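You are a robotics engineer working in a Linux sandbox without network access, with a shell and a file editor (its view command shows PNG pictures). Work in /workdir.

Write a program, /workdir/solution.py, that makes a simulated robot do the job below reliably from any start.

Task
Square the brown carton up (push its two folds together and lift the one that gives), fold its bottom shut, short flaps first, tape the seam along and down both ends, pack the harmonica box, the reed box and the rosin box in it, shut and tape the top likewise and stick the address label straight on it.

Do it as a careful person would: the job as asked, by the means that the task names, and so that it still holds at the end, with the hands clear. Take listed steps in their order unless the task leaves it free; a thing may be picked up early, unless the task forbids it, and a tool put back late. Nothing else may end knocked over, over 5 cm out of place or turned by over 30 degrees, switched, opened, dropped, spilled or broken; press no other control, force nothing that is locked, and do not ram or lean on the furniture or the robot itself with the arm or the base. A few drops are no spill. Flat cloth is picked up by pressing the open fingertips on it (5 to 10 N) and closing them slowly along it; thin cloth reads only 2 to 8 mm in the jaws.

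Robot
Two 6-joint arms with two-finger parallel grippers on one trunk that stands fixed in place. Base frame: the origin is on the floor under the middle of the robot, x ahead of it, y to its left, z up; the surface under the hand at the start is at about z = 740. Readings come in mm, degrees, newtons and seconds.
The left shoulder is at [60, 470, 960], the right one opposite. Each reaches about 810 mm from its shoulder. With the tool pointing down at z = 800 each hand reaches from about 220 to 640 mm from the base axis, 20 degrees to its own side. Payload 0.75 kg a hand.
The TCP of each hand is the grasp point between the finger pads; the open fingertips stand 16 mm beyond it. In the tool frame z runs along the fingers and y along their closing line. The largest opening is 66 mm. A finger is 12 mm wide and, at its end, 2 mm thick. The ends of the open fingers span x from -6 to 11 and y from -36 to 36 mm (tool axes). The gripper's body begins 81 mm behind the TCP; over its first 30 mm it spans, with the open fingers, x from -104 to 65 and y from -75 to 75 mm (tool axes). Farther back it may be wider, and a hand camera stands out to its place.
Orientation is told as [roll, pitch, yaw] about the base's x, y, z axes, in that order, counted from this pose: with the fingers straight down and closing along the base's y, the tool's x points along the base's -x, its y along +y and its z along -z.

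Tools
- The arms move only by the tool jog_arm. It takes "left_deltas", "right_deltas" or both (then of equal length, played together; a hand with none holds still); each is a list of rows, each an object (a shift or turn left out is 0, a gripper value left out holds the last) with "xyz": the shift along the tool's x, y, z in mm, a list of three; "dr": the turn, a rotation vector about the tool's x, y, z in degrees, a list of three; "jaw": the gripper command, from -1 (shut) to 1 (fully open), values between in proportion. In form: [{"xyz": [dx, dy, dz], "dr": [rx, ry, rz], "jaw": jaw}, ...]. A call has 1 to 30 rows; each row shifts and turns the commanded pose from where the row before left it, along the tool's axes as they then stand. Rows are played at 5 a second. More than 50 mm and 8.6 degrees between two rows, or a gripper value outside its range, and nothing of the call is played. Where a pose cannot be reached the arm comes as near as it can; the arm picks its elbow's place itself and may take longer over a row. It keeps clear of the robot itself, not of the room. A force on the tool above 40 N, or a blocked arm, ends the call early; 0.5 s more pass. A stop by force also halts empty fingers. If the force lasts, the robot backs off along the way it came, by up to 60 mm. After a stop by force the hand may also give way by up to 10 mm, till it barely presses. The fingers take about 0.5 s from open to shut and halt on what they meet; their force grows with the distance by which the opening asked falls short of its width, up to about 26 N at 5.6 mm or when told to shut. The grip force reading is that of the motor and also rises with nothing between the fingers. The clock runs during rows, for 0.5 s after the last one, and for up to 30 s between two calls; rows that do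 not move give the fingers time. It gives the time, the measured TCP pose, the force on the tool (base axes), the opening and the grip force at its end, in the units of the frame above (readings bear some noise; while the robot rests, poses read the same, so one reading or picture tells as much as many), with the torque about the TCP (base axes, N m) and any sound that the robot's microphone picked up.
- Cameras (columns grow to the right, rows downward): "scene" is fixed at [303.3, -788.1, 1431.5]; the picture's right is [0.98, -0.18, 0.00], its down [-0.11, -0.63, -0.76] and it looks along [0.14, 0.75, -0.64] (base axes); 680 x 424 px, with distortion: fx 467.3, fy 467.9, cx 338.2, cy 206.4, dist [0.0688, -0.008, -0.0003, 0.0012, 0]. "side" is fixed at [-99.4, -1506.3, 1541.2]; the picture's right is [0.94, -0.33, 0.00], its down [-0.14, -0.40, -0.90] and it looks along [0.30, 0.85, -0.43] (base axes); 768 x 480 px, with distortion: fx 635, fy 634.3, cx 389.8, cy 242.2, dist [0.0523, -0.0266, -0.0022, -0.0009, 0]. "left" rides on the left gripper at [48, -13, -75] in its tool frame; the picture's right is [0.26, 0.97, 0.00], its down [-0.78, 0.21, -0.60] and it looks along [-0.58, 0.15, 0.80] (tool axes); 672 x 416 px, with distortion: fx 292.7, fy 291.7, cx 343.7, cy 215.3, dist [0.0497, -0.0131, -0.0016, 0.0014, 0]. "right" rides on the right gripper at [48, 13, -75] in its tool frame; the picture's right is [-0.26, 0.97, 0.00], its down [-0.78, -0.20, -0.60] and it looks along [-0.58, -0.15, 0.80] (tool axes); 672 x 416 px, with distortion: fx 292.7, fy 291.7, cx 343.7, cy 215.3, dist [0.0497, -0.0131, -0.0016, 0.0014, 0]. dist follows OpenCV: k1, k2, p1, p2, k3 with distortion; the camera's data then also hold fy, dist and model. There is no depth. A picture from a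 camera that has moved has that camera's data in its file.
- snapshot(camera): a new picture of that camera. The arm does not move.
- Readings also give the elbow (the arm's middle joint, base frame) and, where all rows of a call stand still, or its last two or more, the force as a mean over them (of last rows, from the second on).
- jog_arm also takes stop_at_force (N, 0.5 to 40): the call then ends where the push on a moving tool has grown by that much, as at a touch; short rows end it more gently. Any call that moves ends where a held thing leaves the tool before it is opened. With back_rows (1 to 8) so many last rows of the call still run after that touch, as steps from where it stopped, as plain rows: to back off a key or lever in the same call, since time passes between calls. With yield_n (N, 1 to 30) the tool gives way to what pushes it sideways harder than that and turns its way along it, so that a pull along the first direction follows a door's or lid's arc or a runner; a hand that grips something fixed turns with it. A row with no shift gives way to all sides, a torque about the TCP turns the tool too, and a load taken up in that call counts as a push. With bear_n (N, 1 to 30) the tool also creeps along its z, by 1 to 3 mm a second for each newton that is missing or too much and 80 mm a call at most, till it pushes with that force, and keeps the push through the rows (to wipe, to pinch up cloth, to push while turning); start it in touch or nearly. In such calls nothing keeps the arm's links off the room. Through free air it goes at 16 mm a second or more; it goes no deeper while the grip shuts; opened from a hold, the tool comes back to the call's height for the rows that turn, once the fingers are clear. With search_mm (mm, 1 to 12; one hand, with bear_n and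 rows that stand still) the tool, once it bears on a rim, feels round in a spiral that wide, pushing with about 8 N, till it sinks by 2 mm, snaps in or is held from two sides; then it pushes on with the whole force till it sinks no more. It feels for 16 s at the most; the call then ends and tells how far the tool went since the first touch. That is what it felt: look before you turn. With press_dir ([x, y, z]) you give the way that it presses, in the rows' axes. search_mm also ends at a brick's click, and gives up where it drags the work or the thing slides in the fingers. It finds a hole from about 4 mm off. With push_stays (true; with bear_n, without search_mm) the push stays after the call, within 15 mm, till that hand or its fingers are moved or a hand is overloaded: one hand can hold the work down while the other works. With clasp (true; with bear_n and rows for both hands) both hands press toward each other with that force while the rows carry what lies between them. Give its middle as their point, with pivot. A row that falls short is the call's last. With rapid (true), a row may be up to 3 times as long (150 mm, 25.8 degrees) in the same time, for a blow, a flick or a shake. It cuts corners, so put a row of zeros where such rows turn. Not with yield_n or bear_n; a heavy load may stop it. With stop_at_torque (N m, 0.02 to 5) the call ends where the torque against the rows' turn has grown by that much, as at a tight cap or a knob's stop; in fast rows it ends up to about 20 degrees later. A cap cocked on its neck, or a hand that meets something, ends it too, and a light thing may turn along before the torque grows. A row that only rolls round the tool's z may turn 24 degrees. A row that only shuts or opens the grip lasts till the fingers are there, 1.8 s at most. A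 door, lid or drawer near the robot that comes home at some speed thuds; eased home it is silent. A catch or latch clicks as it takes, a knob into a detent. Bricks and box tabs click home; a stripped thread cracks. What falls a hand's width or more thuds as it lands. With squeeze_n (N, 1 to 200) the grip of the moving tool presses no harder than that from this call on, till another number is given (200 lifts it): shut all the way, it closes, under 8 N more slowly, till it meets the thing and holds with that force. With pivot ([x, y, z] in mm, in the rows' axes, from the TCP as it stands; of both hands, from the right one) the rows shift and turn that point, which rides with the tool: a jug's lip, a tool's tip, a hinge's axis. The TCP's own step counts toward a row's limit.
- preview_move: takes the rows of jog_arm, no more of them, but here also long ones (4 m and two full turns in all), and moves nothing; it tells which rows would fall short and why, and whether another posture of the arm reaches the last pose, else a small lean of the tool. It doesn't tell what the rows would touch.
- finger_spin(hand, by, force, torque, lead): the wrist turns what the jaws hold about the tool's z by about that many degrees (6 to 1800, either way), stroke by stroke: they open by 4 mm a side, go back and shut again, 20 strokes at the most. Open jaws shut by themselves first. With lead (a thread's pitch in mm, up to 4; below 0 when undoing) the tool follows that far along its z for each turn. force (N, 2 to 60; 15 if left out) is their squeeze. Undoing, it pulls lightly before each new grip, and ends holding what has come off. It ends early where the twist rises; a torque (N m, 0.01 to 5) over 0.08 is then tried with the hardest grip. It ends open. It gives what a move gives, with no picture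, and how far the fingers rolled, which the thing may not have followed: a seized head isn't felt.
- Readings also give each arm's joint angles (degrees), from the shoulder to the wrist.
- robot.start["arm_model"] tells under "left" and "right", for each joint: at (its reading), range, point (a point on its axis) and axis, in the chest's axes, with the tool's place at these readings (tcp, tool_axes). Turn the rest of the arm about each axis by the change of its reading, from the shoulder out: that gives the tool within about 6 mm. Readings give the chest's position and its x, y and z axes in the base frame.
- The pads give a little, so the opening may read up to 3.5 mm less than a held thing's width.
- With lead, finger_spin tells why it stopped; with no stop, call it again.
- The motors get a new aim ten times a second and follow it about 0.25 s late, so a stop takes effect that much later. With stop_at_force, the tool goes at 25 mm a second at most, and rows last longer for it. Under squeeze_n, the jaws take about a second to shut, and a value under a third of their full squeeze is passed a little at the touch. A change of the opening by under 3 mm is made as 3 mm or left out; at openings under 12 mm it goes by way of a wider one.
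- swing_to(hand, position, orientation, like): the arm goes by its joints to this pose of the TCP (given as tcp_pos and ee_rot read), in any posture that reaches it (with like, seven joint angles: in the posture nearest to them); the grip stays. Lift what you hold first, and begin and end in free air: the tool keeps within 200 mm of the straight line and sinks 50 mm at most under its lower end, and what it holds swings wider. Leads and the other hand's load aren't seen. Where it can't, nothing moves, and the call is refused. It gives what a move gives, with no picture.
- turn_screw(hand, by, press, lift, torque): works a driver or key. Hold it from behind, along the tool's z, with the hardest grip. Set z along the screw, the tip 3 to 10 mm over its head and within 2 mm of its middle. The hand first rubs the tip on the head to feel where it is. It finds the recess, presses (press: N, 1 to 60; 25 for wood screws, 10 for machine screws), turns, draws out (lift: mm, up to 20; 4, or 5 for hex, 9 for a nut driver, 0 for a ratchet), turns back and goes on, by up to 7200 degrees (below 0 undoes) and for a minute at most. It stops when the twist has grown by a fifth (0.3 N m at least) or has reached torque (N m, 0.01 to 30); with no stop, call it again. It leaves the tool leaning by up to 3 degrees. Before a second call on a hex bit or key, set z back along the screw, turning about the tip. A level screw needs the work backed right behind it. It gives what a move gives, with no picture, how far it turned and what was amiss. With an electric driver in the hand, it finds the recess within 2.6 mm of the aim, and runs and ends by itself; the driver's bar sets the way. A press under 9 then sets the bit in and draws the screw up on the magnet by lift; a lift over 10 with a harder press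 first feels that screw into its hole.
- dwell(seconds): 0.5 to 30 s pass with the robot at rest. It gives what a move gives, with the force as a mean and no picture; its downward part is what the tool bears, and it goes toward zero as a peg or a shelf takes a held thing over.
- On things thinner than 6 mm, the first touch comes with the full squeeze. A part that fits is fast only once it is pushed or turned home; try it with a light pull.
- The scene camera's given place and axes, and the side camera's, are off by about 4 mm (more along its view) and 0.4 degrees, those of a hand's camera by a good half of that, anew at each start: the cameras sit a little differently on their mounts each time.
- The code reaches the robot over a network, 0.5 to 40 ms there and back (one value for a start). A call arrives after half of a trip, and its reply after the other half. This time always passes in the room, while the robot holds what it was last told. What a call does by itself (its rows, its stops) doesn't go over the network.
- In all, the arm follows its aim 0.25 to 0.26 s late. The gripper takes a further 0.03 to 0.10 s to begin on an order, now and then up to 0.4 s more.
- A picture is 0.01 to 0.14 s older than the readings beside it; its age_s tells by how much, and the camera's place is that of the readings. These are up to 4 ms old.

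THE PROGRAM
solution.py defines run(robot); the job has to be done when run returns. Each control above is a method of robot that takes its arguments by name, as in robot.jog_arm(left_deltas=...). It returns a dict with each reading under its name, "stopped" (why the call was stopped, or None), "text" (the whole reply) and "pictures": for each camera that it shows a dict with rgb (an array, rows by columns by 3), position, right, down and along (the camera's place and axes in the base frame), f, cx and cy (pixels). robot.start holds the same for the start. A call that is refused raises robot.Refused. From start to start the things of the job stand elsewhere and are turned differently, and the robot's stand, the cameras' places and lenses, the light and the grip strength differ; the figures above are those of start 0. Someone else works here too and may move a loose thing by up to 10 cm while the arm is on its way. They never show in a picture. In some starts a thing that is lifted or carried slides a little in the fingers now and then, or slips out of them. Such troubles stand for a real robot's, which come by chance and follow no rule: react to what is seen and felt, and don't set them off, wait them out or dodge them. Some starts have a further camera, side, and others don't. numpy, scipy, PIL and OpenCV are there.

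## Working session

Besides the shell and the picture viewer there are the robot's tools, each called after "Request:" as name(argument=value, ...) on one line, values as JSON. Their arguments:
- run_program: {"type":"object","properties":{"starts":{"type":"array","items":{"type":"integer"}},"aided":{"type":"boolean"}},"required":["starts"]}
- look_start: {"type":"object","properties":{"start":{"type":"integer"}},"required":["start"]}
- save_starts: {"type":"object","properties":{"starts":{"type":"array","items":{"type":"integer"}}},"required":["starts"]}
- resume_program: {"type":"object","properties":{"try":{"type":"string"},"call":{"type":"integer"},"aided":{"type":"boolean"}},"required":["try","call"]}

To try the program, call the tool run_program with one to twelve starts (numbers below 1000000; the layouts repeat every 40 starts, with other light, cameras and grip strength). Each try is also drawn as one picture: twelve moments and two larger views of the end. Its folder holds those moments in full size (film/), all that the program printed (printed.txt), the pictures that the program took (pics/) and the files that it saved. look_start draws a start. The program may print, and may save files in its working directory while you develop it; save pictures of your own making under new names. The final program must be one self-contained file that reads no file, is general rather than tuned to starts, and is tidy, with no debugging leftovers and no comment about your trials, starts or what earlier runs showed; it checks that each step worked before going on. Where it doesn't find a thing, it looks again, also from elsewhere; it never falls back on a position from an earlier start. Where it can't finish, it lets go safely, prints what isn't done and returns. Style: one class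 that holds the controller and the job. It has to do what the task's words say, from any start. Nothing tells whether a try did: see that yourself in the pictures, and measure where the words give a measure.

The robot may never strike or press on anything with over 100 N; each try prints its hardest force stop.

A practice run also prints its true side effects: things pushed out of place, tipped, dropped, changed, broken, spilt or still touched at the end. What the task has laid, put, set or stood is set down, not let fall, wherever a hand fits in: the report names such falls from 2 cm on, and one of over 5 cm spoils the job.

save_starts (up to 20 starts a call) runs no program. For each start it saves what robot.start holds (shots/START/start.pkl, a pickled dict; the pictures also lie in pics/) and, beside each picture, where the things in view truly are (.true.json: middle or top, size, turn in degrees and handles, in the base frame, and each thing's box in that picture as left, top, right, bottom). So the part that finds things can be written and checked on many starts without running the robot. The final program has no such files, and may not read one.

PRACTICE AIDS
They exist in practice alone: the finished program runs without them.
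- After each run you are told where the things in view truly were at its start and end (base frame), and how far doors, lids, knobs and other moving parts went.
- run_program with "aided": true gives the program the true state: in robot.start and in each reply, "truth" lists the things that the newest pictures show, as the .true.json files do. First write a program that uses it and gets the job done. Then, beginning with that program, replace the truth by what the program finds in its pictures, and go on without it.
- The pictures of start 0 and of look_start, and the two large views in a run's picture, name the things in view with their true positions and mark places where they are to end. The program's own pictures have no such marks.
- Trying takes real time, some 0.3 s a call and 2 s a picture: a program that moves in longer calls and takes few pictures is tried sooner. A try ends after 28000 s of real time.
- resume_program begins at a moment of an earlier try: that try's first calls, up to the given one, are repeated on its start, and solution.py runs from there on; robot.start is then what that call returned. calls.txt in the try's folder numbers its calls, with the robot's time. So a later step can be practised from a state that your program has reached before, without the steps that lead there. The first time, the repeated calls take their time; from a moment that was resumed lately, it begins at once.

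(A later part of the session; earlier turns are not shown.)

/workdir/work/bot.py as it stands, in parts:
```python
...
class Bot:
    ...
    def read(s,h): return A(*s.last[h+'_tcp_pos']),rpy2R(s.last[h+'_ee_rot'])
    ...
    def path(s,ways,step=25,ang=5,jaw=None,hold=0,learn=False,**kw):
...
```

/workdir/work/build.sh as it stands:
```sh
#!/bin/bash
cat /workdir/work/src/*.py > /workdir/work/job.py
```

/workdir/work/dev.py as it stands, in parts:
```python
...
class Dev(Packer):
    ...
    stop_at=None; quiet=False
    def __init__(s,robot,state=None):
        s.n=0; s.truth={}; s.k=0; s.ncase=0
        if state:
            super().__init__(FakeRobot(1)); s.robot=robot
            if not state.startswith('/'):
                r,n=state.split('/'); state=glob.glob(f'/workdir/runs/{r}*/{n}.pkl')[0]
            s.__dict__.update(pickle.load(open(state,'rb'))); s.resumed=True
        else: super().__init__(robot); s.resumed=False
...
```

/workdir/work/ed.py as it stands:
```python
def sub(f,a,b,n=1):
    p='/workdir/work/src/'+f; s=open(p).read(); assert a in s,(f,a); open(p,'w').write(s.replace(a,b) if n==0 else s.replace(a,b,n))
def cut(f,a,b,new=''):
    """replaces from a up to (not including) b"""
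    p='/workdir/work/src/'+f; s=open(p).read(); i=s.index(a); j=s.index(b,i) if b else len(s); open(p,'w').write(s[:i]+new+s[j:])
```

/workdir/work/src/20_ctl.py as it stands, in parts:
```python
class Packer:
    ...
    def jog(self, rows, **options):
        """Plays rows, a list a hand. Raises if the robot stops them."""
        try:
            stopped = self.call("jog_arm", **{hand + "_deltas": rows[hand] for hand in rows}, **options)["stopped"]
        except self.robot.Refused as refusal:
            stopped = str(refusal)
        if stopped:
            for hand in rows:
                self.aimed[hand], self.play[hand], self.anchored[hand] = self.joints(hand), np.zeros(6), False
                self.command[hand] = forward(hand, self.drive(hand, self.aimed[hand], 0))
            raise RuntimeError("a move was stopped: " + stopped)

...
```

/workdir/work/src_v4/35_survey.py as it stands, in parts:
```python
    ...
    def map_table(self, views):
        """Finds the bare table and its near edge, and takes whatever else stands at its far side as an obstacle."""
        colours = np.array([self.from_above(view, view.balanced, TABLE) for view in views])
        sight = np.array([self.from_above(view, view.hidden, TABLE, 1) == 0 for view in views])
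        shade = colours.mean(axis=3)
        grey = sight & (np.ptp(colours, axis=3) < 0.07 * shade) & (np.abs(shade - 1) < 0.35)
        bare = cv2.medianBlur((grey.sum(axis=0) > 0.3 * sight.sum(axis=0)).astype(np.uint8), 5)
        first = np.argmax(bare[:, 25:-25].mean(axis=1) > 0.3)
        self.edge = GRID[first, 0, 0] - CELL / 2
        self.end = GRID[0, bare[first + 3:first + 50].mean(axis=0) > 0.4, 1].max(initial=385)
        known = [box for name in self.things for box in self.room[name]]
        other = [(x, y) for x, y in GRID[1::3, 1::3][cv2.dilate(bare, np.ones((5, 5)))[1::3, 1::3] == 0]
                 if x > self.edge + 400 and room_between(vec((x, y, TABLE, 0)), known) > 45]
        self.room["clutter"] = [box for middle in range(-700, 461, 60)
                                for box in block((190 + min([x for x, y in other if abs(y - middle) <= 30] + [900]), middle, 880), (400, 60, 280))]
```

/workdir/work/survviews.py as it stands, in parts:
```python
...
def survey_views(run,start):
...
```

View /workdir/work/c1.png

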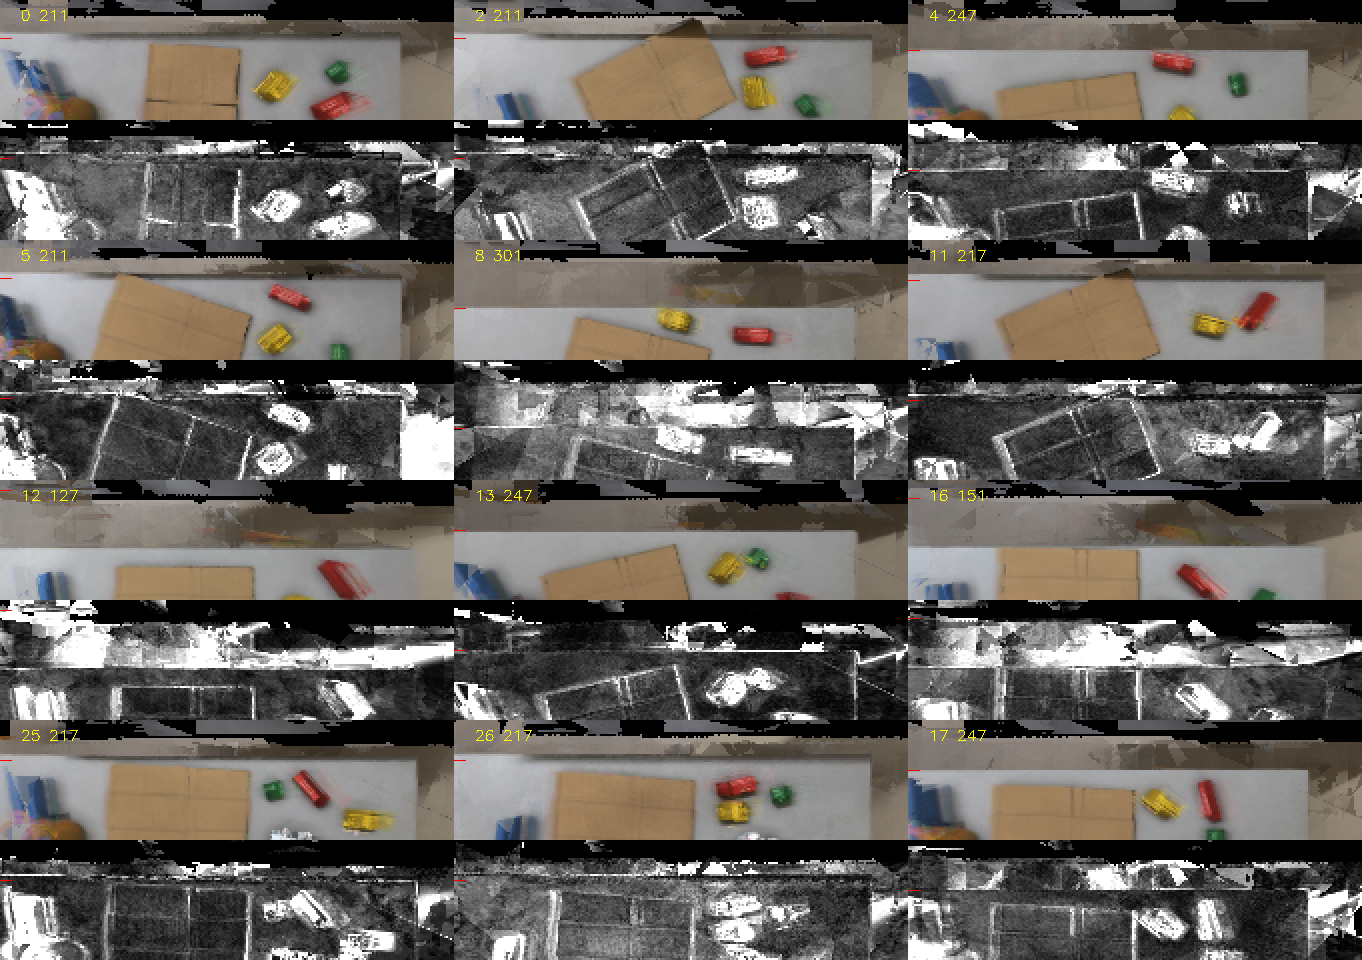

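```bash
cd /workdir/work; export OMP_NUM_THREADS=1; cat > /tmp/e10.py <<'E'
import sys; sys.path.insert(0,'/workdir/work')
from ed import *
cut('35_survey.py','        first = np.argmax(bare','        known = [box','''        blue = np.ma.median(np.ma.array(colours[..., 2], mask=~sight), axis=0)  # the table is bluer than the floor
        xs, ys = GRID[1:-1, 0, 0], GRID[0, 1:-1, 1]
        rise = np.ma.median(blue[2:] - blue[:-2], axis=1)
        self.edge = xs[np.argmax(rise * (xs > 180) * (xs < 400))]
        fall = np.ma.median((blue[:, :-2] - blue[:, 2:])[1:-1][np.abs(xs - self.edge - 150) < 140], axis=0)
        self.end = ys[np.argmax(fall * (ys > 330))]
''')
E
python3 /tmp/e10.py; cat > /tmp/te.py <<'E'
import sys; sys.path.insert(0,'/workdir/work')
from survviews import *
for d in sorted(glob.glob('/workdir/runs/05[678]_start*')):
    run,s=d.split('/')[-1].split('_start'); 
    try: b,V=survey_views(run,int(s))
    except Exception as e: print(d,e); continue
    o=b.edge,b.end; b.map_table(V); print(s,o[0],o[1],'->',b.edge,b.end,end=' | ')
E
python3 -W ignore /tmp/te.py
```

```text
0 211.0 None -> 214.0 400.0 | 1 211.0 None -> 214.0 448.0 | 13 247.0 None -> 250.0 400.0 | 17 247.0 None -> 250.0 394.0 | 2 211.0 None -> 220.0 448.0 | 3 217.0 None -> 220.0 394.0 | 5 211.0 None -> 214.0 400.0 | 7 253.0 None -> 250.0 394.0 | 0 211.0 394.0 -> 214.0 400.0 | 11 217.0 442.0 -> 220.0 442.0 | 13 253.0 400.0 -> 250.0 400.0 | 17 247.0 394.0 -> 250.0 394.0 | 2 211.0 442.0 -> 214.0 448.0 | 3 217.0 394.0 -> 220.0 394.0 | 4 247.0 394.0 -> 250.0 394.0 | 5 211.0 400.0 -> 214.0 400.0 | 6 205.0 496.0 -> 214.0 496.0 | 7 253.0 394.0 -> 250.0 400.0 | 0 211.0 394.0 -> 214.0 400.0 | 11 217.0 442.0 -> 220.0 442.0 | 12 127.0 442.0 -> 304.0 448.0 | 13 247.0 394.0 -> 250.0 400.0 | 16 151.0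 442.0 -> 298.0 448.0 | 2 211.0 442.0 -> 220.0 448.0 | 25 217.0 442.0 -> 220.0 448.0 | 26 217.0 442.0 -> 220.0 442.0 | 4 247.0 388.0 -> 250.0 394.0 | 5 211.0 400.0 -> 214.0 400.0 | 8 301.0 394.0 -> 298.0 394.0 | 
```

```bash
cd /workdir/work; cat > strip.py <<'E'
"""builds the final single file from src"""
import glob,re,ast,sys,builtins
s=''.join(open(f).read() for f in sorted(glob.glob('/workdir/work/src/*.py')))
s=re.sub(r'^ *self\.(show|note|roller|stage)\(.*\n','',s,flags=re.M)
s=re.sub(r'^ *self\.debug = .*\n','',s,flags=re.M)
s=s.replace('except self.robot.Refused as refusal:\n            return False','except self.robot.Refused:\n            return False')
t=ast.parse(s)
names=[n.id for n in ast.walk(t) if isinstance(n,ast.Name) and isinstance(n.ctx,ast.Load)]+[n.attr for n in ast.walk(t) if isinstance(n,ast.Attribute)]
for n in ast.walk(t):
    if isinstance(n,ast.FunctionDef):
        if n.name not in names and n.name not in('run','__init__'): print('unused def',n.name)
        loads={m.id for m in ast.walk(n) if isinstance(m,ast.Name) and isinstance(m.ctx,ast.Load)}
        for m in ast.walk(n):
            v=m.id if isinstance(m,ast.Name) and isinstance(m.ctx,ast.Store) else m.arg if isinstance(m,ast.arg) else None
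            if v and v not in loads and v not in('_','self'): print('unused local',n.name,v)
for n in t.body:
    if isinstance(n,ast.Assign):
        for m in ast.walk(n):
            if isinstance(m,ast.Name) and isinstance(m.ctx,ast.Store) and m.id not in names: print('unused const',m.id)
open(sys.argv[1] if sys.argv[1:] else '/workdir/work/final.py','w').write(s)
L=s.splitlines(); print(len(L),'lines, over 130:',sum(len(l)>130 for l in L),'max',max(map(len,L)))
E
python3 strip.py; ./dryall
```

```text
1996 lines, over 130: 26 max 158
0(2) 2(2) 4(2) 6(2) 8(2) 10(2) 12(2) 14(2) 16(2) 18(2) 20(2) 22(2) 24(2) 26(2) 28(2) 30(1) 32(2) 34(2) 36(2) 38(2) 1(2) 3(2) 5(2) 7(2) 9(2) 11(2) 13(2) 15(2) 17(2) 19(3) 21(2) 23(2) 25(2) 27(2) 29(2) 31(2) 33(2) 35(2) 37(2) 39(2) 
```

```bash
cd /workdir; cat solution.py
```

```text
import sys; sys.path.insert(0,'/workdir/work')
from dev import *
def run(robot):
    Dev.fix=False
    Dev(robot).go_on()
```

Request:
run_program(starts=[5,8,11,12,16,26,14,29,20,19,21,39], aided=true)

```text
start 5: the program ran to its end; ended at 1665 s after 904 calls; force stops 0; side effects: none; picture: runs/059_start5/film.png
truly, at the start (base frame, mm): brown carton middle [420.0, -201.0, 742.0], turned -107.0 degrees; harmonica box middle [273.0, 60.0, 755.0], turned -112.0 degrees; brown carton inside top [378.0, -188.0, 828.0], turned -107.0 degrees; reed box middle [393.0, 18.0, 753.0], turned -51.0 degrees; rosin box middle [438.0, 209.0, 754.0], turned -176.0 degrees; address label middle [500.0, 21.0, 815.0], turned -90.0 degrees; brown carton left bottom flap middle [345.0, -141.0, 749.0], turned to 0.0 degrees (shut 90.0, open 0.0); brown carton front bottom flap middle [331.0, -173.0, 742.0], turned to 0.0 degrees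 (shut 90.0, open 0.0); brown carton left wall middle [431.0, -168.0, 749.0], turned to 2.0 degrees (shut 90.0, open 0.0); brown carton back bottom flap middle [280.0, -335.0, 752.0], turned to 0.0 degrees (shut 90.0, open 0.0); brown carton back wall middle [369.0, -364.0, 752.0], turned to 178.0 degrees (shut 90.0, open 0.0); brown carton left top flap middle [517.0, -195.0, 749.0], turned to 0.0 degrees (shut 90.0, open 0.0); brown carton front top flap middle [510.0, -230.0, 742.0], turned to 0.0 degrees (shut 90.0, open 0.0); label feeder middle [526.0, 21.0, 777.0], turned -90.0 degrees; brown carton back top flap middle [459.0, -392.0, 752.0], turned to 0.0 degrees (shut 90.0, open 0.0); carton leaflet middle [700.0, -280.0, 873.0], turned -101.0 degrees
truly, at the end (base frame, mm): brown carton middle [415.0, -102.0, 792.0], turned -47.0 degrees; address label middle [373.0, -135.0, 845.0], turned -137.0 degrees; brown carton right top flap middle [405.0, -219.0, 839.0], turned to 90.1 degrees (shut 90.0, open 0.0); brown carton back top flap middle [319.0, -191.0, 843.0], turned to 90.3 degrees (shut 90.0, open 0.0); brown carton right wall middle [434.0, -251.0, 792.0], turned to 89.8 degrees (shut 90.0, open 0.0); brown carton back wall middle [288.0, -220.0, 792.0], turned to 90.2 degrees (shut 90.0, open 0.0); blue tape gun middle [442.0, -692.0, 769.0], turned 16.0 degrees; brown carton front top flap middle [383.0, -131.0, 843.0], turned to 90.3 degrees (shut 90.0, open 0.0)
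truly, parts that move: brown carton left bottom flap turns from 90 (shut) to 0 (open) degrees: 0 at the start, 0 to 150.5 on the way, 89.8 at the end; brown carton front bottom flap turns from 90 (shut) to 0 (open) degrees: 0 at the start, -0.1 to 90.3 on the way, 90 at the end; brown carton left wall turns from 90 (shut) to 0 (open) degrees: 2 at the start, 2 to 135 on the way, 89.8 at the end; brown carton back bottom flap turns from 90 (shut) to 0 (open) degrees: 0 at the start, -4.2 to 90.3 on the way, 90 at the end; brown carton back wall turns from 90 (shut) to 0 (open) degrees: 178 at the start, 45 to 178 on the way, 90.2 at the end; brown carton left top flap turns from 90 (shut) to 0 (open) degrees: 0 at the start, 0 to 149.1 on the way, 90.1 at the end; brown carton front top flap turns from 90 (shut) to 0 (open) degrees: 0 at the start, -1.2 to 90.3 on the way, 90.3 at the end; brown carton back top flap turns from 90 (shut) to 0 (open) degrees: 0 at the start, -0.8 to 90.3 on the way, 90.3 at the end
Couldn't tape the bottom: the tape is missing at the left end.

start 8: the program ran to its end; ended at 1052 s after 594 calls; force stops 0; side effects: none; picture: runs/059_start8/film.png
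truly, at the start (base frame, mm): brown carton middle [529.0, -181.0, 742.0], turned -104.0 degrees; harmonica box middle [382.0, 89.0, 755.0], turned -93.0 degrees; brown carton inside top [486.0, -170.0, 828.0], turned -104.0 degrees; reed box middle [339.0, -137.0, 753.0], turned 75.0 degrees; rosin box middle [575.0, 171.0, 754.0], turned 115.0 degrees; address label middle [572.0, 48.0, 815.0], turned -106.0 degrees; brown carton back wall middle [489.0, -346.0, 752.0], turned to 178.0 degrees (shut 90.0, open 0.0); brown carton right wall middle [480.0, -380.0, 745.0], turned to 2.0 degrees (shut 90.0, open 0.0); brown carton back bottom flap middle [398.0, -323.0, 752.0], turned to 0.0 degrees (shut 90.0, open 0.0); brown carton back top flap middle [580.0, -368.0, 752.0], turned to 0.0 degrees (shut 90.0, open 0.0); brown carton right bottom flap middle [393.0, -359.0, 745.0], turned to -0.0 degrees (shut 90.0, open 0.0); brown carton right top flap middle [568.0, -401.0, 745.0], turned to -0.0 degrees (shut 90.0, open 0.0); brown carton front bottom flap middle [438.0, -158.0, 742.0], turned to 0.0 degrees (shut 90.0, open 0.0); brown carton left wall middle [537.0, -147.0, 749.0], turned to 2.0 degrees (shut 90.0, open 0.0); brown carton front top flap middle [620.0, -203.0, 742.0], turned to 0.0 degrees (shut 90.0, open 0.0); brown carton left bottom flap middle [450.0, -125.0, 749.0], turned to 0.0 degrees (shut 90.0, open 0.0)
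truly, at the end (base frame, mm): brown carton middle [353.0, -164.0, 876.0], turned -48.0 degrees; harmonica box middle [474.0, 342.0, 755.0], turned 180.0 degrees; brown carton inside top [417.0, -106.0, 921.0], turned -48.0 degrees; reed box middle [351.0, 338.0, 753.0], turned 180.0 degrees; rosin box middle [575.0, 171.0, 754.0], turned 115.0 degrees; address label middle [572.0, 48.0, 815.0], turned -106.0 degrees; brown carton right bottom flap middle [471.0, -164.0, 923.0], turned to 90.2 degrees (shut 90.0, open 0.0); brown carton front bottom flap middle [385.0, -135.0, 927.0], turned to 90.3 degrees (shut 90.0, open 0.0); brown carton right wall middle [500.0, -197.0, 876.0], turned to 89.0 degrees (shut 90.0, open 0.0); brown carton front top flap middle [353.0, -163.0, 783.0], turned to 1.1 degrees (shut 90.0, open 0.0); brown carton right top flap middle [500.0, -197.0, 787.0], turned to -0.0 degrees (shut 90.0, open 0.0); brown carton back bottom flap middle [451.0, -78.0, 927.0], turned to 90.3 degrees (shut 90.0, open 0.0)
truly, parts that move: brown carton back wall turns from 90 (shut) to 0 (open) degrees: 178 at the start, 45 to 178 on the way, 91 at the end; brown carton right wall turns from 90 (shut) to 0 (open) degrees: 2 at the start, 2 to 135 on the way, 89 at the end; brown carton back bottom flap turns from 90 (shut) to 0 (open) degrees: 0 at the start, -4 to 90.3 on the way, 90.3 at the end; brown carton back top flap turns from 90 (shut) to 0 (open) degrees: 0 at the start, 0 to 3.8 on the way, 1.1 at the end; brown carton right bottom flap turns from 90 (shut) to 0 (open) degrees: -0 at the start, -0 to 148.7 on the way, 90.2 at the end; brown carton right top flap turns from 90 (shut) to 0 (open) degrees: -0 at the start, -0.1 to -0 on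 the way, -0 at the end; brown carton front bottom flap turns from 90 (shut) to 0 (open) degrees: 0 at the start, -0.1 to 90.3 on the way, 90.3 at the end; brown carton left wall turns from 90 (shut) to 0 (open) degrees: 2 at the start, 2 to 135 on the way, 89 at the end
Couldn't tape the bottom: the gun doesn't reach along the seam.
Couldn't tape the bottom: the gun doesn't reach along the seam.
Couldn't tape the bottom: the tape is missing at the left end.
Couldn't tape the bottom: the gun doesn't reach along the seam.
Giving up, as it didn't manage to tape the bottom. Not done: tape the bottom, turn the carton over, pack the reed box, pack the harmonica box, pack the rosin box, fold the short top flaps, tape the top, lay the label on, press the label down.

start 11: the program ran to its end; ended at 1229 s after 650 calls; force stops 0; side effects: none; picture: runs/059_start11/film.png
truly, at the start (base frame, mm): brown carton middle [352.0, -204.0, 742.0], turned -68.0 degrees; harmonica box middle [310.0, 237.0, 755.0], turned 143.0 degrees; brown carton inside top [311.0, -221.0, 828.0], turned -68.0 degrees; reed box middle [352.0, 98.0, 753.0], turned -104.0 degrees; rosin box middle [500.0, 210.0, 754.0], turned 110.0 degrees; address label middle [594.0, -19.0, 815.0], turned -91.0 degrees; brown carton back wall middle [417.0, -361.0, 752.0], turned to 178.0 degrees (shut 90.0, open 0.0); brown carton back top flap middle [504.0, -326.0, 752.0], turned to 0.0 degrees (shut 90.0, open 0.0); brown carton left wall middle [339.0, -172.0, 749.0], turned to 2.0 degrees (shut 90.0, open 0.0); brown carton front top flap middle [439.0, -168.0, 742.0], turned to 0.0 degrees (shut 90.0, open 0.0); brown carton left top flap middle [422.0, -137.0, 749.0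], turned to 0.0 degrees (shut 90.0, open 0.0); brown carton right wall middle [430.0, -394.0, 745.0], turned to 2.0 degrees (shut 90.0, open 0.0); brown carton back bottom flap middle [330.0, -397.0, 752.0], turned to 0.0 degrees (shut 90.0, open 0.0); brown carton right top flap middle [513.0, -360.0, 745.0], turned to -0.0 degrees (shut 90.0, open 0.0); brown carton front bottom flap middle [265.0, -240.0, 742.0], turned to 0.0 degrees (shut 90.0, open 0.0); brown carton left bottom flap middle [256.0, -206.0, 749.0], turned to 0.0 degrees (shut 90.0, open 0.0)
truly, at the end (base frame, mm): brown carton middle [299.0, -178.0, 876.0], turned -51.0 degrees; harmonica box middle [482.0, 311.0, 755.0], turned -179.0 degrees; brown carton inside top [366.0, -123.0, 921.0], turned -51.0 degrees; reed box middle [367.0, 323.0, 753.0], turned -180.0 degrees; rosin box middle [500.0, 210.0, 754.0], turned 110.0 degrees; address label middle [594.0, -19.0, 815.0], turned -91.0 degrees; brown carton right bottom flap middle [419.0, -185.0, 923.0], turned to 90.0 degrees (shut 90.0, open 0.0); brown carton right wall middle [445.0, -219.0, 876.0], turned to 88.1 degrees (shut 90.0, open 0.0); brown carton front bottom flap middle [332.0, -150.0, 927.0], turned to 90.2 degrees (shut 90.0, open 0.0); brown carton right top flap middle [445.0, -219.0, 787.0], turned to -0.0 degrees (shut 90.0, open 0.0); brown carton back bottom flap middle [403.0, -99.0, 927.0], turned to 90.3 degrees (shut 90.0, open 0.0); blue tape gun middle [567.0, -603.0, 769.0], turned 11.0 degrees; brown carton front top flap middle [300.0, -177.0, 783.0], turned to 1.9 degrees (shut 90.0, open 0.0); brown carton left bottom flap middle [317.0, -65.0, 923.0], turned to 90.0 degrees (shut 90.0, open 0.0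)
truly, parts that move: brown carton back wall turns from 90 (shut) to 0 (open) degrees: 178 at the start, 45 to 178 on the way, 91.9 at the end; brown carton back top flap turns from 90 (shut) to 0 (open) degrees: 0 at the start, -0.6 to 3.7 on the way, 0.2 at the end; brown carton left wall turns from 90 (shut) to 0 (open) degrees: 2 at the start, 2 to 135 on the way, 88.1 at the end; brown carton front top flap turns from 90 (shut) to 0 (open) degrees: 0 at the start, -1.7 to 2.6 on the way, 1.9 at the end; brown carton left top flap turns from 90 (shut) to 0 (open) degrees: 0 at the start, 0 to 0 on the way, -0 at the end; brown carton right wall turns from 90 (shut) to 0 (open) degrees: 2 at the start, 2 to 135 on the way, 88.1 at the end; brown carton back bottom flap turns from 90 (shut) to 0 (open) degrees: 0 at the start, -3.9 to 90.3 on the way, 90.3 at the end; brown carton right top flap turns from 90 (shut) to 0 (open) degrees: -0 at the start, -0 to -0 on the way, -0 at the end
Couldn't tape the bottom: the tape is missing at the left end.
Couldn't tape the bottom: the tape is missing at the left end.
Couldn't tape the bottom: the tape is missing at the left end.
Couldn't tape the bottom: the tape is missing at the left end.
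Giving up, as it didn't manage to tape the bottom. Not done: tape the bottom, turn the carton over, pack the reed box, pack the harmonica box, pack the rosin box, fold the short top flaps, tape the top, lay the label on, press the label down.

start 12: the program ran to its end; ended at 961 s after 552 calls; force stops 0; side effects: none; picture: runs/059_start12/film.png
truly, at the start (base frame, mm): brown carton middle [490.0, -165.0, 742.0], turned -90.0 degrees; harmonica box middle [390.0, 198.0, 755.0], turned 37.0 degrees; brown carton inside top [445.0, -165.0, 828.0], turned -90.0 degrees; reed box middle [483.0, 76.0, 753.0], turned 9.0 degrees; rosin box middle [496.0, 236.0, 754.0], turned 71.0 degrees; address label middle [620.0, 70.0, 815.0], turned -90.0 degrees; brown carton left bottom flap middle [400.0, -130.0, 749.0], turned to 0.0 degrees (shut 90.0, open 0.0); brown carton front bottom flap middle [396.0, -165.0, 742.0], turned to 0.0 degrees (shut 90.0, open 0.0); brown carton left wall middle [490.0, -130.0, 749.0], turned to 2.0 degrees (shut 90.0, open 0.0); brown carton back bottom flap middle [396.0, -335.0, 752.0], turned to 0.0 degrees (shut 90.0, open 0.0); brown carton right bottom flap middle [400.0, -370.0, 745.0], turned to -0.0 degrees (shut 90.0, open 0.0); brown carton back wall middle [490.0, -335.0, 752.0], turned to 178.0 degrees (shut 90.0, open 0.0); brown carton left top flap middle [580.0, -130.0, 749.0], turned to 0.0 degrees (shut 90.0, open 0.0); brown carton front top flap middle [584.0, -165.0, 742.0], turned to 0.0 degrees (shut 90.0, open 0.0); label feeder middle [646.0, 70.0, 777.0], turned -90.0 degrees; brown carton right wall middle [490.0, -370.0, 745.0], turned to 2.0 degrees (shut 90.0, open 0.0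)
truly, at the end (base frame, mm): brown carton middle [322.0, -145.0, 876.0], turned -53.0 degrees; harmonica box middle [487.0, 339.0, 755.0], turned 0.0 degrees; brown carton inside top [391.0, -93.0, 921.0], turned -53.0 degrees; reed box middle [360.0, 337.0, 753.0], turned -180.0 degrees; rosin box middle [537.0, 248.0, 754.0], turned 180.0 degrees; address label middle [620.0, 70.0, 815.0], turned -90.0 degrees; brown carton right bottom flap middle [442.0, -157.0, 924.0], turned to 89.4 degrees (shut 90.0, open 0.0); brown carton right wall middle [467.0, -192.0, 876.0], turned to 87.7 degrees (shut 90.0, open 0.0); brown carton front bottom flap middle [350.0, -124.0, 953.0], turned to 53.4 degrees (shut 90.0, open 0.0); blue tape gun middle [527.0, -571.0, 769.0], turned 11.0 degrees; brown carton right top flap middle [467.0, -192.0, 787.0], turned to 0.0 degrees (shut 90.0, open 0.0); brown carton back bottom flap middle [437.0, -66.0, 953.0], turned to 53.4 degrees (shut 90.0, open 0.0)
truly, parts that move: brown carton left bottom flap turns from 90 (shut) to 0 (open) degrees: 0 at the start, 0 to 151.7 on the way, 90 at the end; brown carton front bottom flap turns from 90 (shut) to 0 (open) degrees: 0 at the start, -0.3 to 90.3 on the way, 53.4 at the end; brown carton left wall turns from 90 (shut) to 0 (open) degrees: 2 at the start, 2 to 135 on the way, 87.7 at the end; brown carton back bottom flap turns from 90 (shut) to 0 (open) degrees: 0 at the start, -3.9 to 90.3 on the way, 53.4 at the end; brown carton right bottom flap turns from 90 (shut) to 0 (open) degrees: -0 at the start, -0 to 149 on the way, 89.4 at the end; brown carton back wall turns from 90 (shut) to 0 (open) degrees: 178 at the start, 45 to 178 on the way, 92.3 at the end; brown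 carton left top flap turns from 90 (shut) to 0 (open) degrees: 0 at the start, 0 to 0 on the way, 0 at the end; brown carton front top flap turns from 90 (shut) to 0 (open) degrees: 0 at the start, -1 to 3 on the way, 1 at the end
Couldn't tape the bottom: the gun doesn't reach along the seam.
Couldn't tape the bottom: the gun doesn't reach along the seam.
Couldn't tape the bottom: the gun doesn't reach along the seam.
Couldn't tape the bottom: the gun doesn't reach along the seam.
Giving up, as it didn't manage to tape the bottom. Not done: tape the bottom, turn the carton over, pack the reed box, pack the harmonica box, pack the rosin box, fold the short top flaps, tape the top, lay the label on, press the label down.

start 16: the program ran to its end; ended at 972 s after 566 calls; force stops 0; side effects: none; picture: runs/059_start16/film.png
truly, at the start (base frame, mm): brown carton middle [443.0, -233.0, 742.0], turned -91.0 degrees; harmonica box middle [403.0, 53.0, 755.0], turned -132.0 degrees; brown carton inside top [398.0, -232.0, 828.0], turned -91.0 degrees; reed box middle [507.0, -40.0, 753.0], turned -87.0 degrees; rosin box middle [458.0, 254.0, 754.0], turned -41.0 degrees; address label middle [623.0, 144.0, 815.0], turned -108.0 degrees; brown carton left bottom flap middle [354.0, -196.0, 749.0], turned to 0.0 degrees (shut 90.0, open 0.0); brown carton front bottom flap middle [349.0, -231.0, 742.0], turned to 0.0 degrees (shut 90.0, open 0.0); brown carton left wall middle [444.0, -198.0, 749.0], turned to 2.0 degrees (shut 90.0, open 0.0); brown carton left top flap middle [534.0, -200.0, 749.0], turned to 0.0 degrees (shut 90.0, open 0.0); brown carton back bottom flap middle [346.0, -401.0, 752.0], turned to 0.0 degrees (shut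 90.0, open 0.0); brown carton front top flap middle [537.0, -235.0, 742.0], turned to 0.0 degrees (shut 90.0, open 0.0); brown carton back wall middle [439.0, -403.0, 752.0], turned to 178.0 degrees (shut 90.0, open 0.0); brown carton right bottom flap middle [349.0, -436.0, 745.0], turned to -0.0 degrees (shut 90.0, open 0.0); brown carton right wall middle [439.0, -438.0, 745.0], turned to 2.0 degrees (shut 90.0, open 0.0); brown carton back top flap middle [533.0, -405.0, 752.0], turned to 0.0 degrees (shut 90.0, open 0.0)
truly, at the end (base frame, mm): brown carton middle [330.0, -141.0, 876.0], turned -51.0 degrees; harmonica box middle [474.0, 347.0, 755.0], turned 180.0 degrees; brown carton inside top [397.0, -86.0, 921.0], turned -51.0 degrees; reed box middle [356.0, 338.0, 753.0], turned 180.0 degrees; rosin box middle [542.0, 258.0, 754.0], turned 0.0 degrees; address label middle [623.0, 144.0, 815.0], turned -108.0 degrees; brown carton right bottom flap middle [450.0, -148.0, 924.0], turned to 89.6 degrees (shut 90.0, open 0.0); brown carton front bottom flap middle [357.0, -119.0, 953.0], turned to 53.4 degrees (shut 90.0, open 0.0); brown carton right wall middle [476.0, -183.0, 876.0], turned to 87.7 degrees (shut 90.0, open 0.0); blue tape gun middle [563.0, -611.0, 769.0], turned 6.0 degrees; brown carton right top flap middle [476.0, -183.0, 787.0], turned to 0.0 degrees (shut 90.0, open 0.0); brown carton back bottom flap middle [441.0, -58.0, 953.0], turned to 53.4 degrees (shut 90.0, open 0.0)
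truly, parts that move: brown carton left bottom flap turns from 90 (shut) to 0 (open) degrees: 0 at the start, 0 to 151.9 on the way, 89.6 at the end; brown carton front bottom flap turns from 90 (shut) to 0 (open) degrees: 0 at the start, 0 to 90.3 on the way, 53.4 at the end; brown carton left wall turns from 90 (shut) to 0 (open) degrees: 2 at the start, 2 to 135 on the way, 87.7 at the end; brown carton left top flap turns from 90 (shut) to 0 (open) degrees: 0 at the start, 0 to 0.3 on the way, 0.3 at the end; brown carton back bottom flap turns from 90 (shut) to 0 (open) degrees: 0 at the start, -3.6 to 90.3 on the way, 53.4 at the end; brown carton front top flap turns from 90 (shut) to 0 (open) degrees: 0 at the start, -1.2 to 2.9 on the way, 0.9 at the end; brown carton back wall turns from 90 (shut) to 0 (open) degrees: 178 at the start, 45 to 178 on the way, 92.3 at the end; brown carton right bottom flap turns from 90 (shut) to 0 (open) degrees: -0 at the start, -0 to 147.4 on the way, 89.6 at the end
Couldn't tape the bottom: the gun doesn't reach along the seam.
Couldn't tape the bottom: the gun doesn't reach along the seam.
Couldn't tape the bottom: the gun doesn't reach along the seam.
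Couldn't tape the bottom: a move was stopped: row 5 steps farther than a row can; nothing moved.
Giving up, as it didn't manage to tape the bottom. Not done: tape the bottom, turn the carton over, pack the reed box, pack the harmonica box, pack the rosin box, fold the short top flaps, tape the top, lay the label on, press the label down.

start 26: the program ran to its end; ended at 1529 s after 827 calls; force stops 0; side effects: none; picture: runs/059_start26/film.png
truly, at the start (base frame, mm): brown carton middle [410.0, -207.0, 742.0], turned -94.0 degrees; harmonica box middle [298.0, 41.0, 755.0], turned -80.0 degrees; brown carton inside top [365.0, -205.0, 828.0], turned -94.0 degrees; reed box middle [372.0, 31.0, 753.0], turned -87.0 degrees; rosin box middle [323.0, 176.0, 754.0], turned -80.0 degrees; address label middle [477.0, 113.0, 815.0], turned -98.0 degrees; brown carton left wall middle [412.0, -172.0, 749.0], turned to 2.0 degrees (shut 90.0, open 0.0); brown carton left bottom flap middle [322.0, -167.0, 749.0], turned to 0.0 degrees (shut 90.0, open 0.0); brown carton front bottom flap middle [316.0, -202.0, 742.0], turned to 0.0 degrees (shut 90.0, open 0.0); brown carton left top flap middle [502.0, -178.0, 749.0], turned to 0.0 degrees (shut 90.0, open 0.0); brown carton front top flap middle [503.0, -213.0, 742.0], turned to 0.0 degrees (shut 90.0, open 0.0); brown carton back wall middle [399.0, -377.0, 752.0], turned to 178.0 degrees (shut 90.0, open 0.0); brown carton back bottom flap middle [305.0, -371.0, 752.0], turned to 0.0 degrees (shut 90.0, open 0.0); label feeder middle [503.0, 109.0, 777.0], turned -98.0 degrees; brown carton right bottom flap middle [307.0, -406.0, 745.0], turned to -0.0 degrees (shut 90.0, open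 0.0); brown carton right wall middle [397.0, -412.0, 745.0], turned to 2.0 degrees (shut 90.0, open 0.0)
truly, at the end (base frame, mm): brown carton middle [447.0, -67.0, 792.0], turned -46.0 degrees; address label middle [414.0, -94.0, 845.0], turned -135.0 degrees; brown carton right top flap middle [440.0, -185.0, 839.0], turned to 90.0 degrees (shut 90.0, open 0.0); brown carton back top flap middle [355.0, -159.0, 843.0], turned to 90.2 degrees (shut 90.0, open 0.0); blue tape gun middle [537.0, -571.0, 769.0], turned -8.0 degrees; brown carton back wall middle [324.0, -189.0, 792.0], turned to 90.8 degrees (shut 90.0, open 0.0); brown carton right wall middle [470.0, -216.0, 792.0], turned to 89.2 degrees (shut 90.0, open 0.0); brown carton front top flap middle [416.0, -97.0, 843.0], turned to 90.3 degrees (shut 90.0, open 0.0)
truly, parts that move: brown carton left wall turns from 90 (shut) to 0 (open) degrees: 2 at the start, 2 to 135 on the way, 89.2 at the end; brown carton left bottom flap turns from 90 (shut) to 0 (open) degrees: 0 at the start, 0 to 145.5 on the way, 89.7 at the end; brown carton front bottom flap turns from 90 (shut) to 0 (open) degrees: 0 at the start, -0.1 to 90.3 on the way, 90 at the end; brown carton left top flap turns from 90 (shut) to 0 (open) degrees: 0 at the start, 0 to 148 on the way, 90 at the end; brown carton front top flap turns from 90 (shut) to 0 (open) degrees: 0 at the start, -1.3 to 90.3 on the way, 90.3 at the end; brown carton back wall turns from 90 (shut) to 0 (open) degrees: 178 at the start, 45 to 178 on the way, 90.8 at the end; brown carton back bottom flap turns from 90 (shut) to 0 (open) degrees: 0 at the start, -3.8 to 90.3 on the way, 90 at the end; brown carton right bottom flap turns from 90 (shut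) to 0 (open) degrees: -0 at the start, -0 to 148 on the way, 89.7 at the end

start 14: the program ran to its end; ended at 1767 s after 973 calls; force stops 0; side effects: none; picture: runs/059_start14/film.png
truly, at the start (base frame, mm): brown carton middle [300.0, -222.0, 742.0], turned -86.0 degrees; harmonica box middle [241.0, 19.0, 755.0], turned -108.0 degrees; brown carton inside top [256.0, -225.0, 828.0], turned -86.0 degrees; reed box middle [401.0, -13.0, 753.0], turned 57.0 degrees; rosin box middle [348.0, 146.0, 754.0], turned 59.0 degrees; address label middle [581.0, -91.0, 815.0], turned -68.0 degrees; brown carton left top flap middle [387.0, -181.0, 749.0], turned to 0.0 degrees (shut 90.0, open 0.0); brown carton left wall middle [298.0, -187.0, 749.0], turned to 2.0 degrees (shut 90.0, open 0.0); brown carton back top flap middle [406.0, -385.0, 752.0], turned to 0.0 degrees (shut 90.0, open 0.0); brown carton back wall middle [312.0, -391.0, 752.0], turned to 178.0 degrees (shut 90.0, open 0.0); brown carton front top flap middle [394.0, -215.0, 742.0], turned to 0.0 degrees (shut 90.0, open 0.0); brown carton right top flap middle [404.0, -420.0, 745.0], turned to -0.0 degrees (shut 90.0, open 0.0); label feeder middle [605.0, -81.0, 777.0], turned -68.0 degrees; brown carton right wall middle [314.0, -427.0, 745.0], turned to 2.0 degrees (shut 90.0, open 0.0); brown carton left bottom flap middle [208.0, -193.0, 749.0], turned to 0.0 degrees (shut 90.0, open 0.0); brown carton back bottom flap middle [218.0, -398.0, 752.0], turned to 0.0 degrees (shut 90.0, open 0.0)
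truly, at the end (base frame, mm): brown carton middle [443.0, -58.0, 792.0], turned -49.0 degrees; address label middle [581.0, -91.0, 815.0], turned -68.0 degrees; blue tape gun middle [452.0, -593.0, 769.0], turned 10.0 degrees; brown carton right top flap middle [430.0, -175.0, 839.0], turned to 90.4 degrees (shut 90.0, open 0.0); brown carton back top flap middle [346.0, -145.0, 843.0], turned to 90.2 degrees (shut 90.0, open 0.0); brown carton right wall middle [458.0, -208.0, 792.0], turned to 89.3 degrees (shut 90.0, open 0.0); brown carton back wall middle [313.0, -173.0, 792.0], turned to 90.7 degrees (shut 90.0, open 0.0)
truly, parts that move: brown carton left top flap turns from 90 (shut) to 0 (open) degrees: 0 at the start, 0 to 146.7 on the way, 90.4 at the end; brown carton left wall turns from 90 (shut) to 0 (open) degrees: 2 at the start, 2 to 135 on the way, 89.3 at the end; brown carton back top flap turns from 90 (shut) to 0 (open) degrees: 0 at the start, -0.2 to 90.3 on the way, 90.2 at the end; brown carton back wall turns from 90 (shut) to 0 (open) degrees: 178 at the start, 45 to 178 on the way, 90.7 at the end; brown carton front top flap turns from 90 (shut) to 0 (open) degrees: 0 at the start, -1.5 to 90.3 on the way, 90.3 at the end; brown carton right top flap turns from 90 (shut) to 0 (open) degrees: -0 at the start, -0 to 148.3 on the way, 90.4 at the end; brown carton right wall turns from 90 (shut) to 0 (open) degrees: 2 at the start, 2 to 135 on the way, 89.3 at the end; brown carton left bottom flap turns from 90 (shut) to 0 (open) degrees: 0 at the start, 0 to 147.2 on the way, 89.8 at the end
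Couldn't pack the rosin box: a move was stopped: stopped in row 7 (left hand): the held thing left the tool; the commanded pose is now the measured one.
Couldn't tape the top: the tape is missing at the right end.
Couldn't tape the top: the tape is missing at the right end.
Couldn't tape the top: the gun has moved.
Couldn't tape the top: the tape is missing at the left end.
Giving up, as it didn't manage to tape the top. Not done: tape the top, lay the label on, press the label down.

start 29: the program ran to its end; ended at 1425 s after 776 calls; force stops 0; side effects: none; picture: runs/059_start29/film.png
truly, at the start (base frame, mm): brown carton middle [331.0, -181.0, 742.0], turned -85.0 degrees; harmonica box middle [288.0, 169.0, 755.0], turned 128.0 degrees; brown carton inside top [287.0, -185.0, 828.0], turned -85.0 degrees; reed box middle [343.0, 44.0, 753.0], turned 155.0 degrees; rosin box middle [386.0, 225.0, 754.0], turned 83.0 degrees; address label middle [577.0, 33.0, 815.0], turned -68.0 degrees; brown carton left wall middle [328.0, -146.0, 749.0], turned to 2.0 degrees (shut 90.0, open 0.0); brown carton left top flap middle [417.0, -138.0, 749.0], turned to 0.0 degrees (shut 90.0, open 0.0); brown carton front top flap middle [424.0, -172.0, 742.0], turned to 0.0 degrees (shut 90.0, open 0.0); brown carton back wall middle [347.0, -350.0, 752.0], turned to 178.0 degrees (shut 90.0, open 0.0); brown carton left bottom flap middle [238.0, -155.0, 749.0], turned to 0.0 degrees (shut 90.0, open 0.0); brown carton front bottom flap middle [238.0, -190.0, 742.0], turned to 0.0 degrees (shut 90.0, open 0.0); brown carton back top flap middle [440.0, -341.0, 752.0], turned to 0.0 degrees (shut 90.0, open 0.0); brown carton back bottom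 flap middle [254.0, -359.0, 752.0], turned to 0.0 degrees (shut 90.0, open 0.0); brown carton right wall middle [350.0, -385.0, 745.0], turned to 2.0 degrees (shut 90.0, open 0.0); brown carton right top flap middle [440.0, -377.0, 745.0], turned to -0.0 degrees (shut 90.0, open 0.0)
truly, at the end (base frame, mm): brown carton middle [429.0, -150.0, 792.0], turned -47.0 degrees; address label middle [332.0, -237.0, 845.0], turned 43.0 degrees; brown carton right top flap middle [420.0, -269.0, 839.0], turned to 90.0 degrees (shut 90.0, open 0.0); brown carton back top flap middle [337.0, -242.0, 843.0], turned to 90.2 degrees (shut 90.0, open 0.0); brown carton right wall middle [451.0, -299.0, 792.0], turned to 88.4 degrees (shut 90.0, open 0.0); brown carton back wall middle [305.0, -272.0, 792.0], turned to 91.6 degrees (shut 90.0, open 0.0); blue tape gun middle [486.0, -589.0, 769.0], turned 35.0 degrees; brown carton front top flap middle [397.0, -179.0, 843.0], turned to 90.2 degrees (shut 90.0, open 0.0); brown carton back bottom flap middle [337.0, -242.0, 742.0], turned to 90.0 degrees (shut 90.0, open 0.0)
truly, parts that move: brown carton left wall turns from 90 (shut) to 0 (open) degrees: 2 at the start, 2 to 135 on the way, 88.4 at the end; brown carton left top flap turns from 90 (shut) to 0 (open) degrees: 0 at the start, 0 to 151.3 on the way, 90.2 at the end; brown carton front top flap turns from 90 (shut) to 0 (open) degrees: 0 at the start, -0.8 to 90.3 on the way, 90.2 at the end; brown carton back wall turns from 90 (shut) to 0 (open) degrees: 178 at the start, 45 to 178 on the way, 91.6 at the end; brown carton left bottom flap turns from 90 (shut) to 0 (open) degrees: 0 at the start, 0 to 148.6 on the way, 89.7 at the end; brown carton front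 bottom flap turns from 90 (shut) to 0 (open) degrees: 0 at the start, 0 to 90.3 on the way, 90 at the end; brown carton back top flap turns from 90 (shut) to 0 (open) degrees: 0 at the start, -0.5 to 90.3 on the way, 90.2 at the end; brown carton back bottom flap turns from 90 (shut) to 0 (open) degrees: 0 at the start, -4.2 to 90.3 on the way, 90 at the end

start 20: the program ran to its end; ended at 1594 s after 858 calls; force stops 0; side effects: none; picture: runs/059_start20/film.png
truly, at the start (base frame, mm): brown carton middle [394.0, -150.0, 742.0], turned -72.0 degrees; harmonica box middle [299.0, 81.0, 755.0], turned -7.0 degrees; brown carton inside top [352.0, -163.0, 828.0], turned -72.0 degrees; reed box middle [608.0, -93.0, 753.0], turned 114.0 degrees; rosin box middle [458.0, 267.0, 754.0], turned 168.0 degrees; address label middle [458.0, 72.0, 815.0], turned -76.0 degrees; label feeder middle [483.0, 79.0, 777.0], turned -76.0 degrees; brown carton left bottom flap middle [298.0, -144.0, 749.0], turned to 0.0 degrees (shut 90.0, open 0.0); brown carton front bottom flap middle [305.0, -178.0, 742.0], turned to 0.0 degrees (shut 90.0, open 0.0); brown carton left wall middle [384.0, -117.0, 749.0], turned to 2.0 degrees (shut 90.0, open 0.0); brown carton left top flap middle [470.0, -89.0, 749.0], turned to 0.0 degrees (shut 90.0, open 0.0); brown carton front top flap middle [484.0, -122.0, 742.0], turned to 0.0 degrees (shut 90.0, open 0.0); brown carton back bottom flap middle [356.0, -340.0, 752.0], turned to 0.0 degrees (shut 90.0, open 0.0); brown carton back wall middle [446.0, -312.0, 752.0], turned to 178.0 degrees (shut 90.0, open 0.0); brown carton right bottom flap middle [371.0, -373.0, 745.0], turned to -0.0 degrees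 (shut 90.0, open 0.0)
truly, at the end (base frame, mm): brown carton middle [438.0, -77.0, 792.0], turned -45.0 degrees; address label middle [406.0, -109.0, 845.0], turned -134.0 degrees; blue tape gun middle [505.0, -553.0, 769.0], turned 30.0 degrees; brown carton right top flap middle [434.0, -197.0, 839.0], turned to 90.2 degrees (shut 90.0, open 0.0); brown carton back top flap middle [350.0, -173.0, 843.0], turned to 90.1 degrees (shut 90.0, open 0.0); brown carton back wall middle [319.0, -204.0, 792.0], turned to 91.9 degrees (shut 90.0, open 0.0); brown carton right wall middle [465.0, -227.0, 792.0], turned to 88.1 degrees (shut 90.0, open 0.0)
truly, parts that move: brown carton left bottom flap turns from 90 (shut) to 0 (open) degrees: 0 at the start, 0 to 148.7 on the way, 89.7 at the end; brown carton front bottom flap turns from 90 (shut) to 0 (open) degrees: 0 at the start, -0.1 to 90.3 on the way, 90 at the end; brown carton left wall turns from 90 (shut) to 0 (open) degrees: 2 at the start, 2 to 135 on the way, 88.1 at the end; brown carton left top flap turns from 90 (shut) to 0 (open) degrees: 0 at the start, 0 to 149.7 on the way, 91 at the end; brown carton front top flap turns from 90 (shut) to 0 (open) degrees: 0 at the start, -1.5 to 90.3 on the way, 90.3 at the end; brown carton back bottom flap turns from 90 (shut) to 0 (open) degrees: 0 at the start, -4.2 to 90.3 on the way, 90 at the end; brown carton back wall turns from 90 (shut) to 0 (open) degrees: 178 at the start, 45 to 178 on the way, 91.9 at the end; brown carton right bottom flap turns from 90 (shut) to 0 (open) degrees: -0 at the start, -0 to 151.8 on the way, 89.7 at the end
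Couldn't turn the carton over: the left arm finds no free way.
Couldn't pack the reed box: the reed box doesn't come within reach.

start 19: the program ran to its end; ended at 1492 s after 782 calls; force stops 0; side effects: none; picture: runs/059_start19/film.png
truly, at the start (base frame, mm): brown carton middle [386.0, -160.0, 742.0], turned -60.0 degrees; harmonica box middle [518.0, 321.0, 755.0], turned -6.0 degrees; brown carton inside top [348.0, -182.0, 828.0], turned -60.0 degrees; reed box middle [389.0, 234.0, 753.0], turned 76.0 degrees; rosin box middle [447.0, 55.0, 754.0], turned -171.0 degrees; address label middle [564.0, 144.0, 815.0], turned -83.0 degrees; brown carton left bottom flap middle [291.0, -175.0, 749.0], turned to 0.0 degrees (shut 90.0, open 0.0); brown carton left wall middle [368.0, -129.0, 749.0], turned to 2.0 degrees (shut 90.0, open 0.0); brown carton front bottom flap middle [305.0, -207.0, 742.0], turned to 0.0 degrees (shut 90.0, open 0.0); brown carton left top flap middle [446.0, -84.0, 749.0], turned to 0.0 degrees (shut 90.0, open 0.0); label feeder middle [589.0, 148.0, 777.0], turned -83.0 degrees; brown carton front top flap middle [467.0, -112.0, 742.0], turned to 0.0 degrees (shut 90.0, open 0.0); brown carton back bottom flap middle [391.0, -354.0, 752.0], turned to 0.0 degrees (shut 90.0, open 0.0); brown carton back wall middle [472.0, -306.0, 752.0], turned to 178.0 degrees (shut 90.0, open 0.0)
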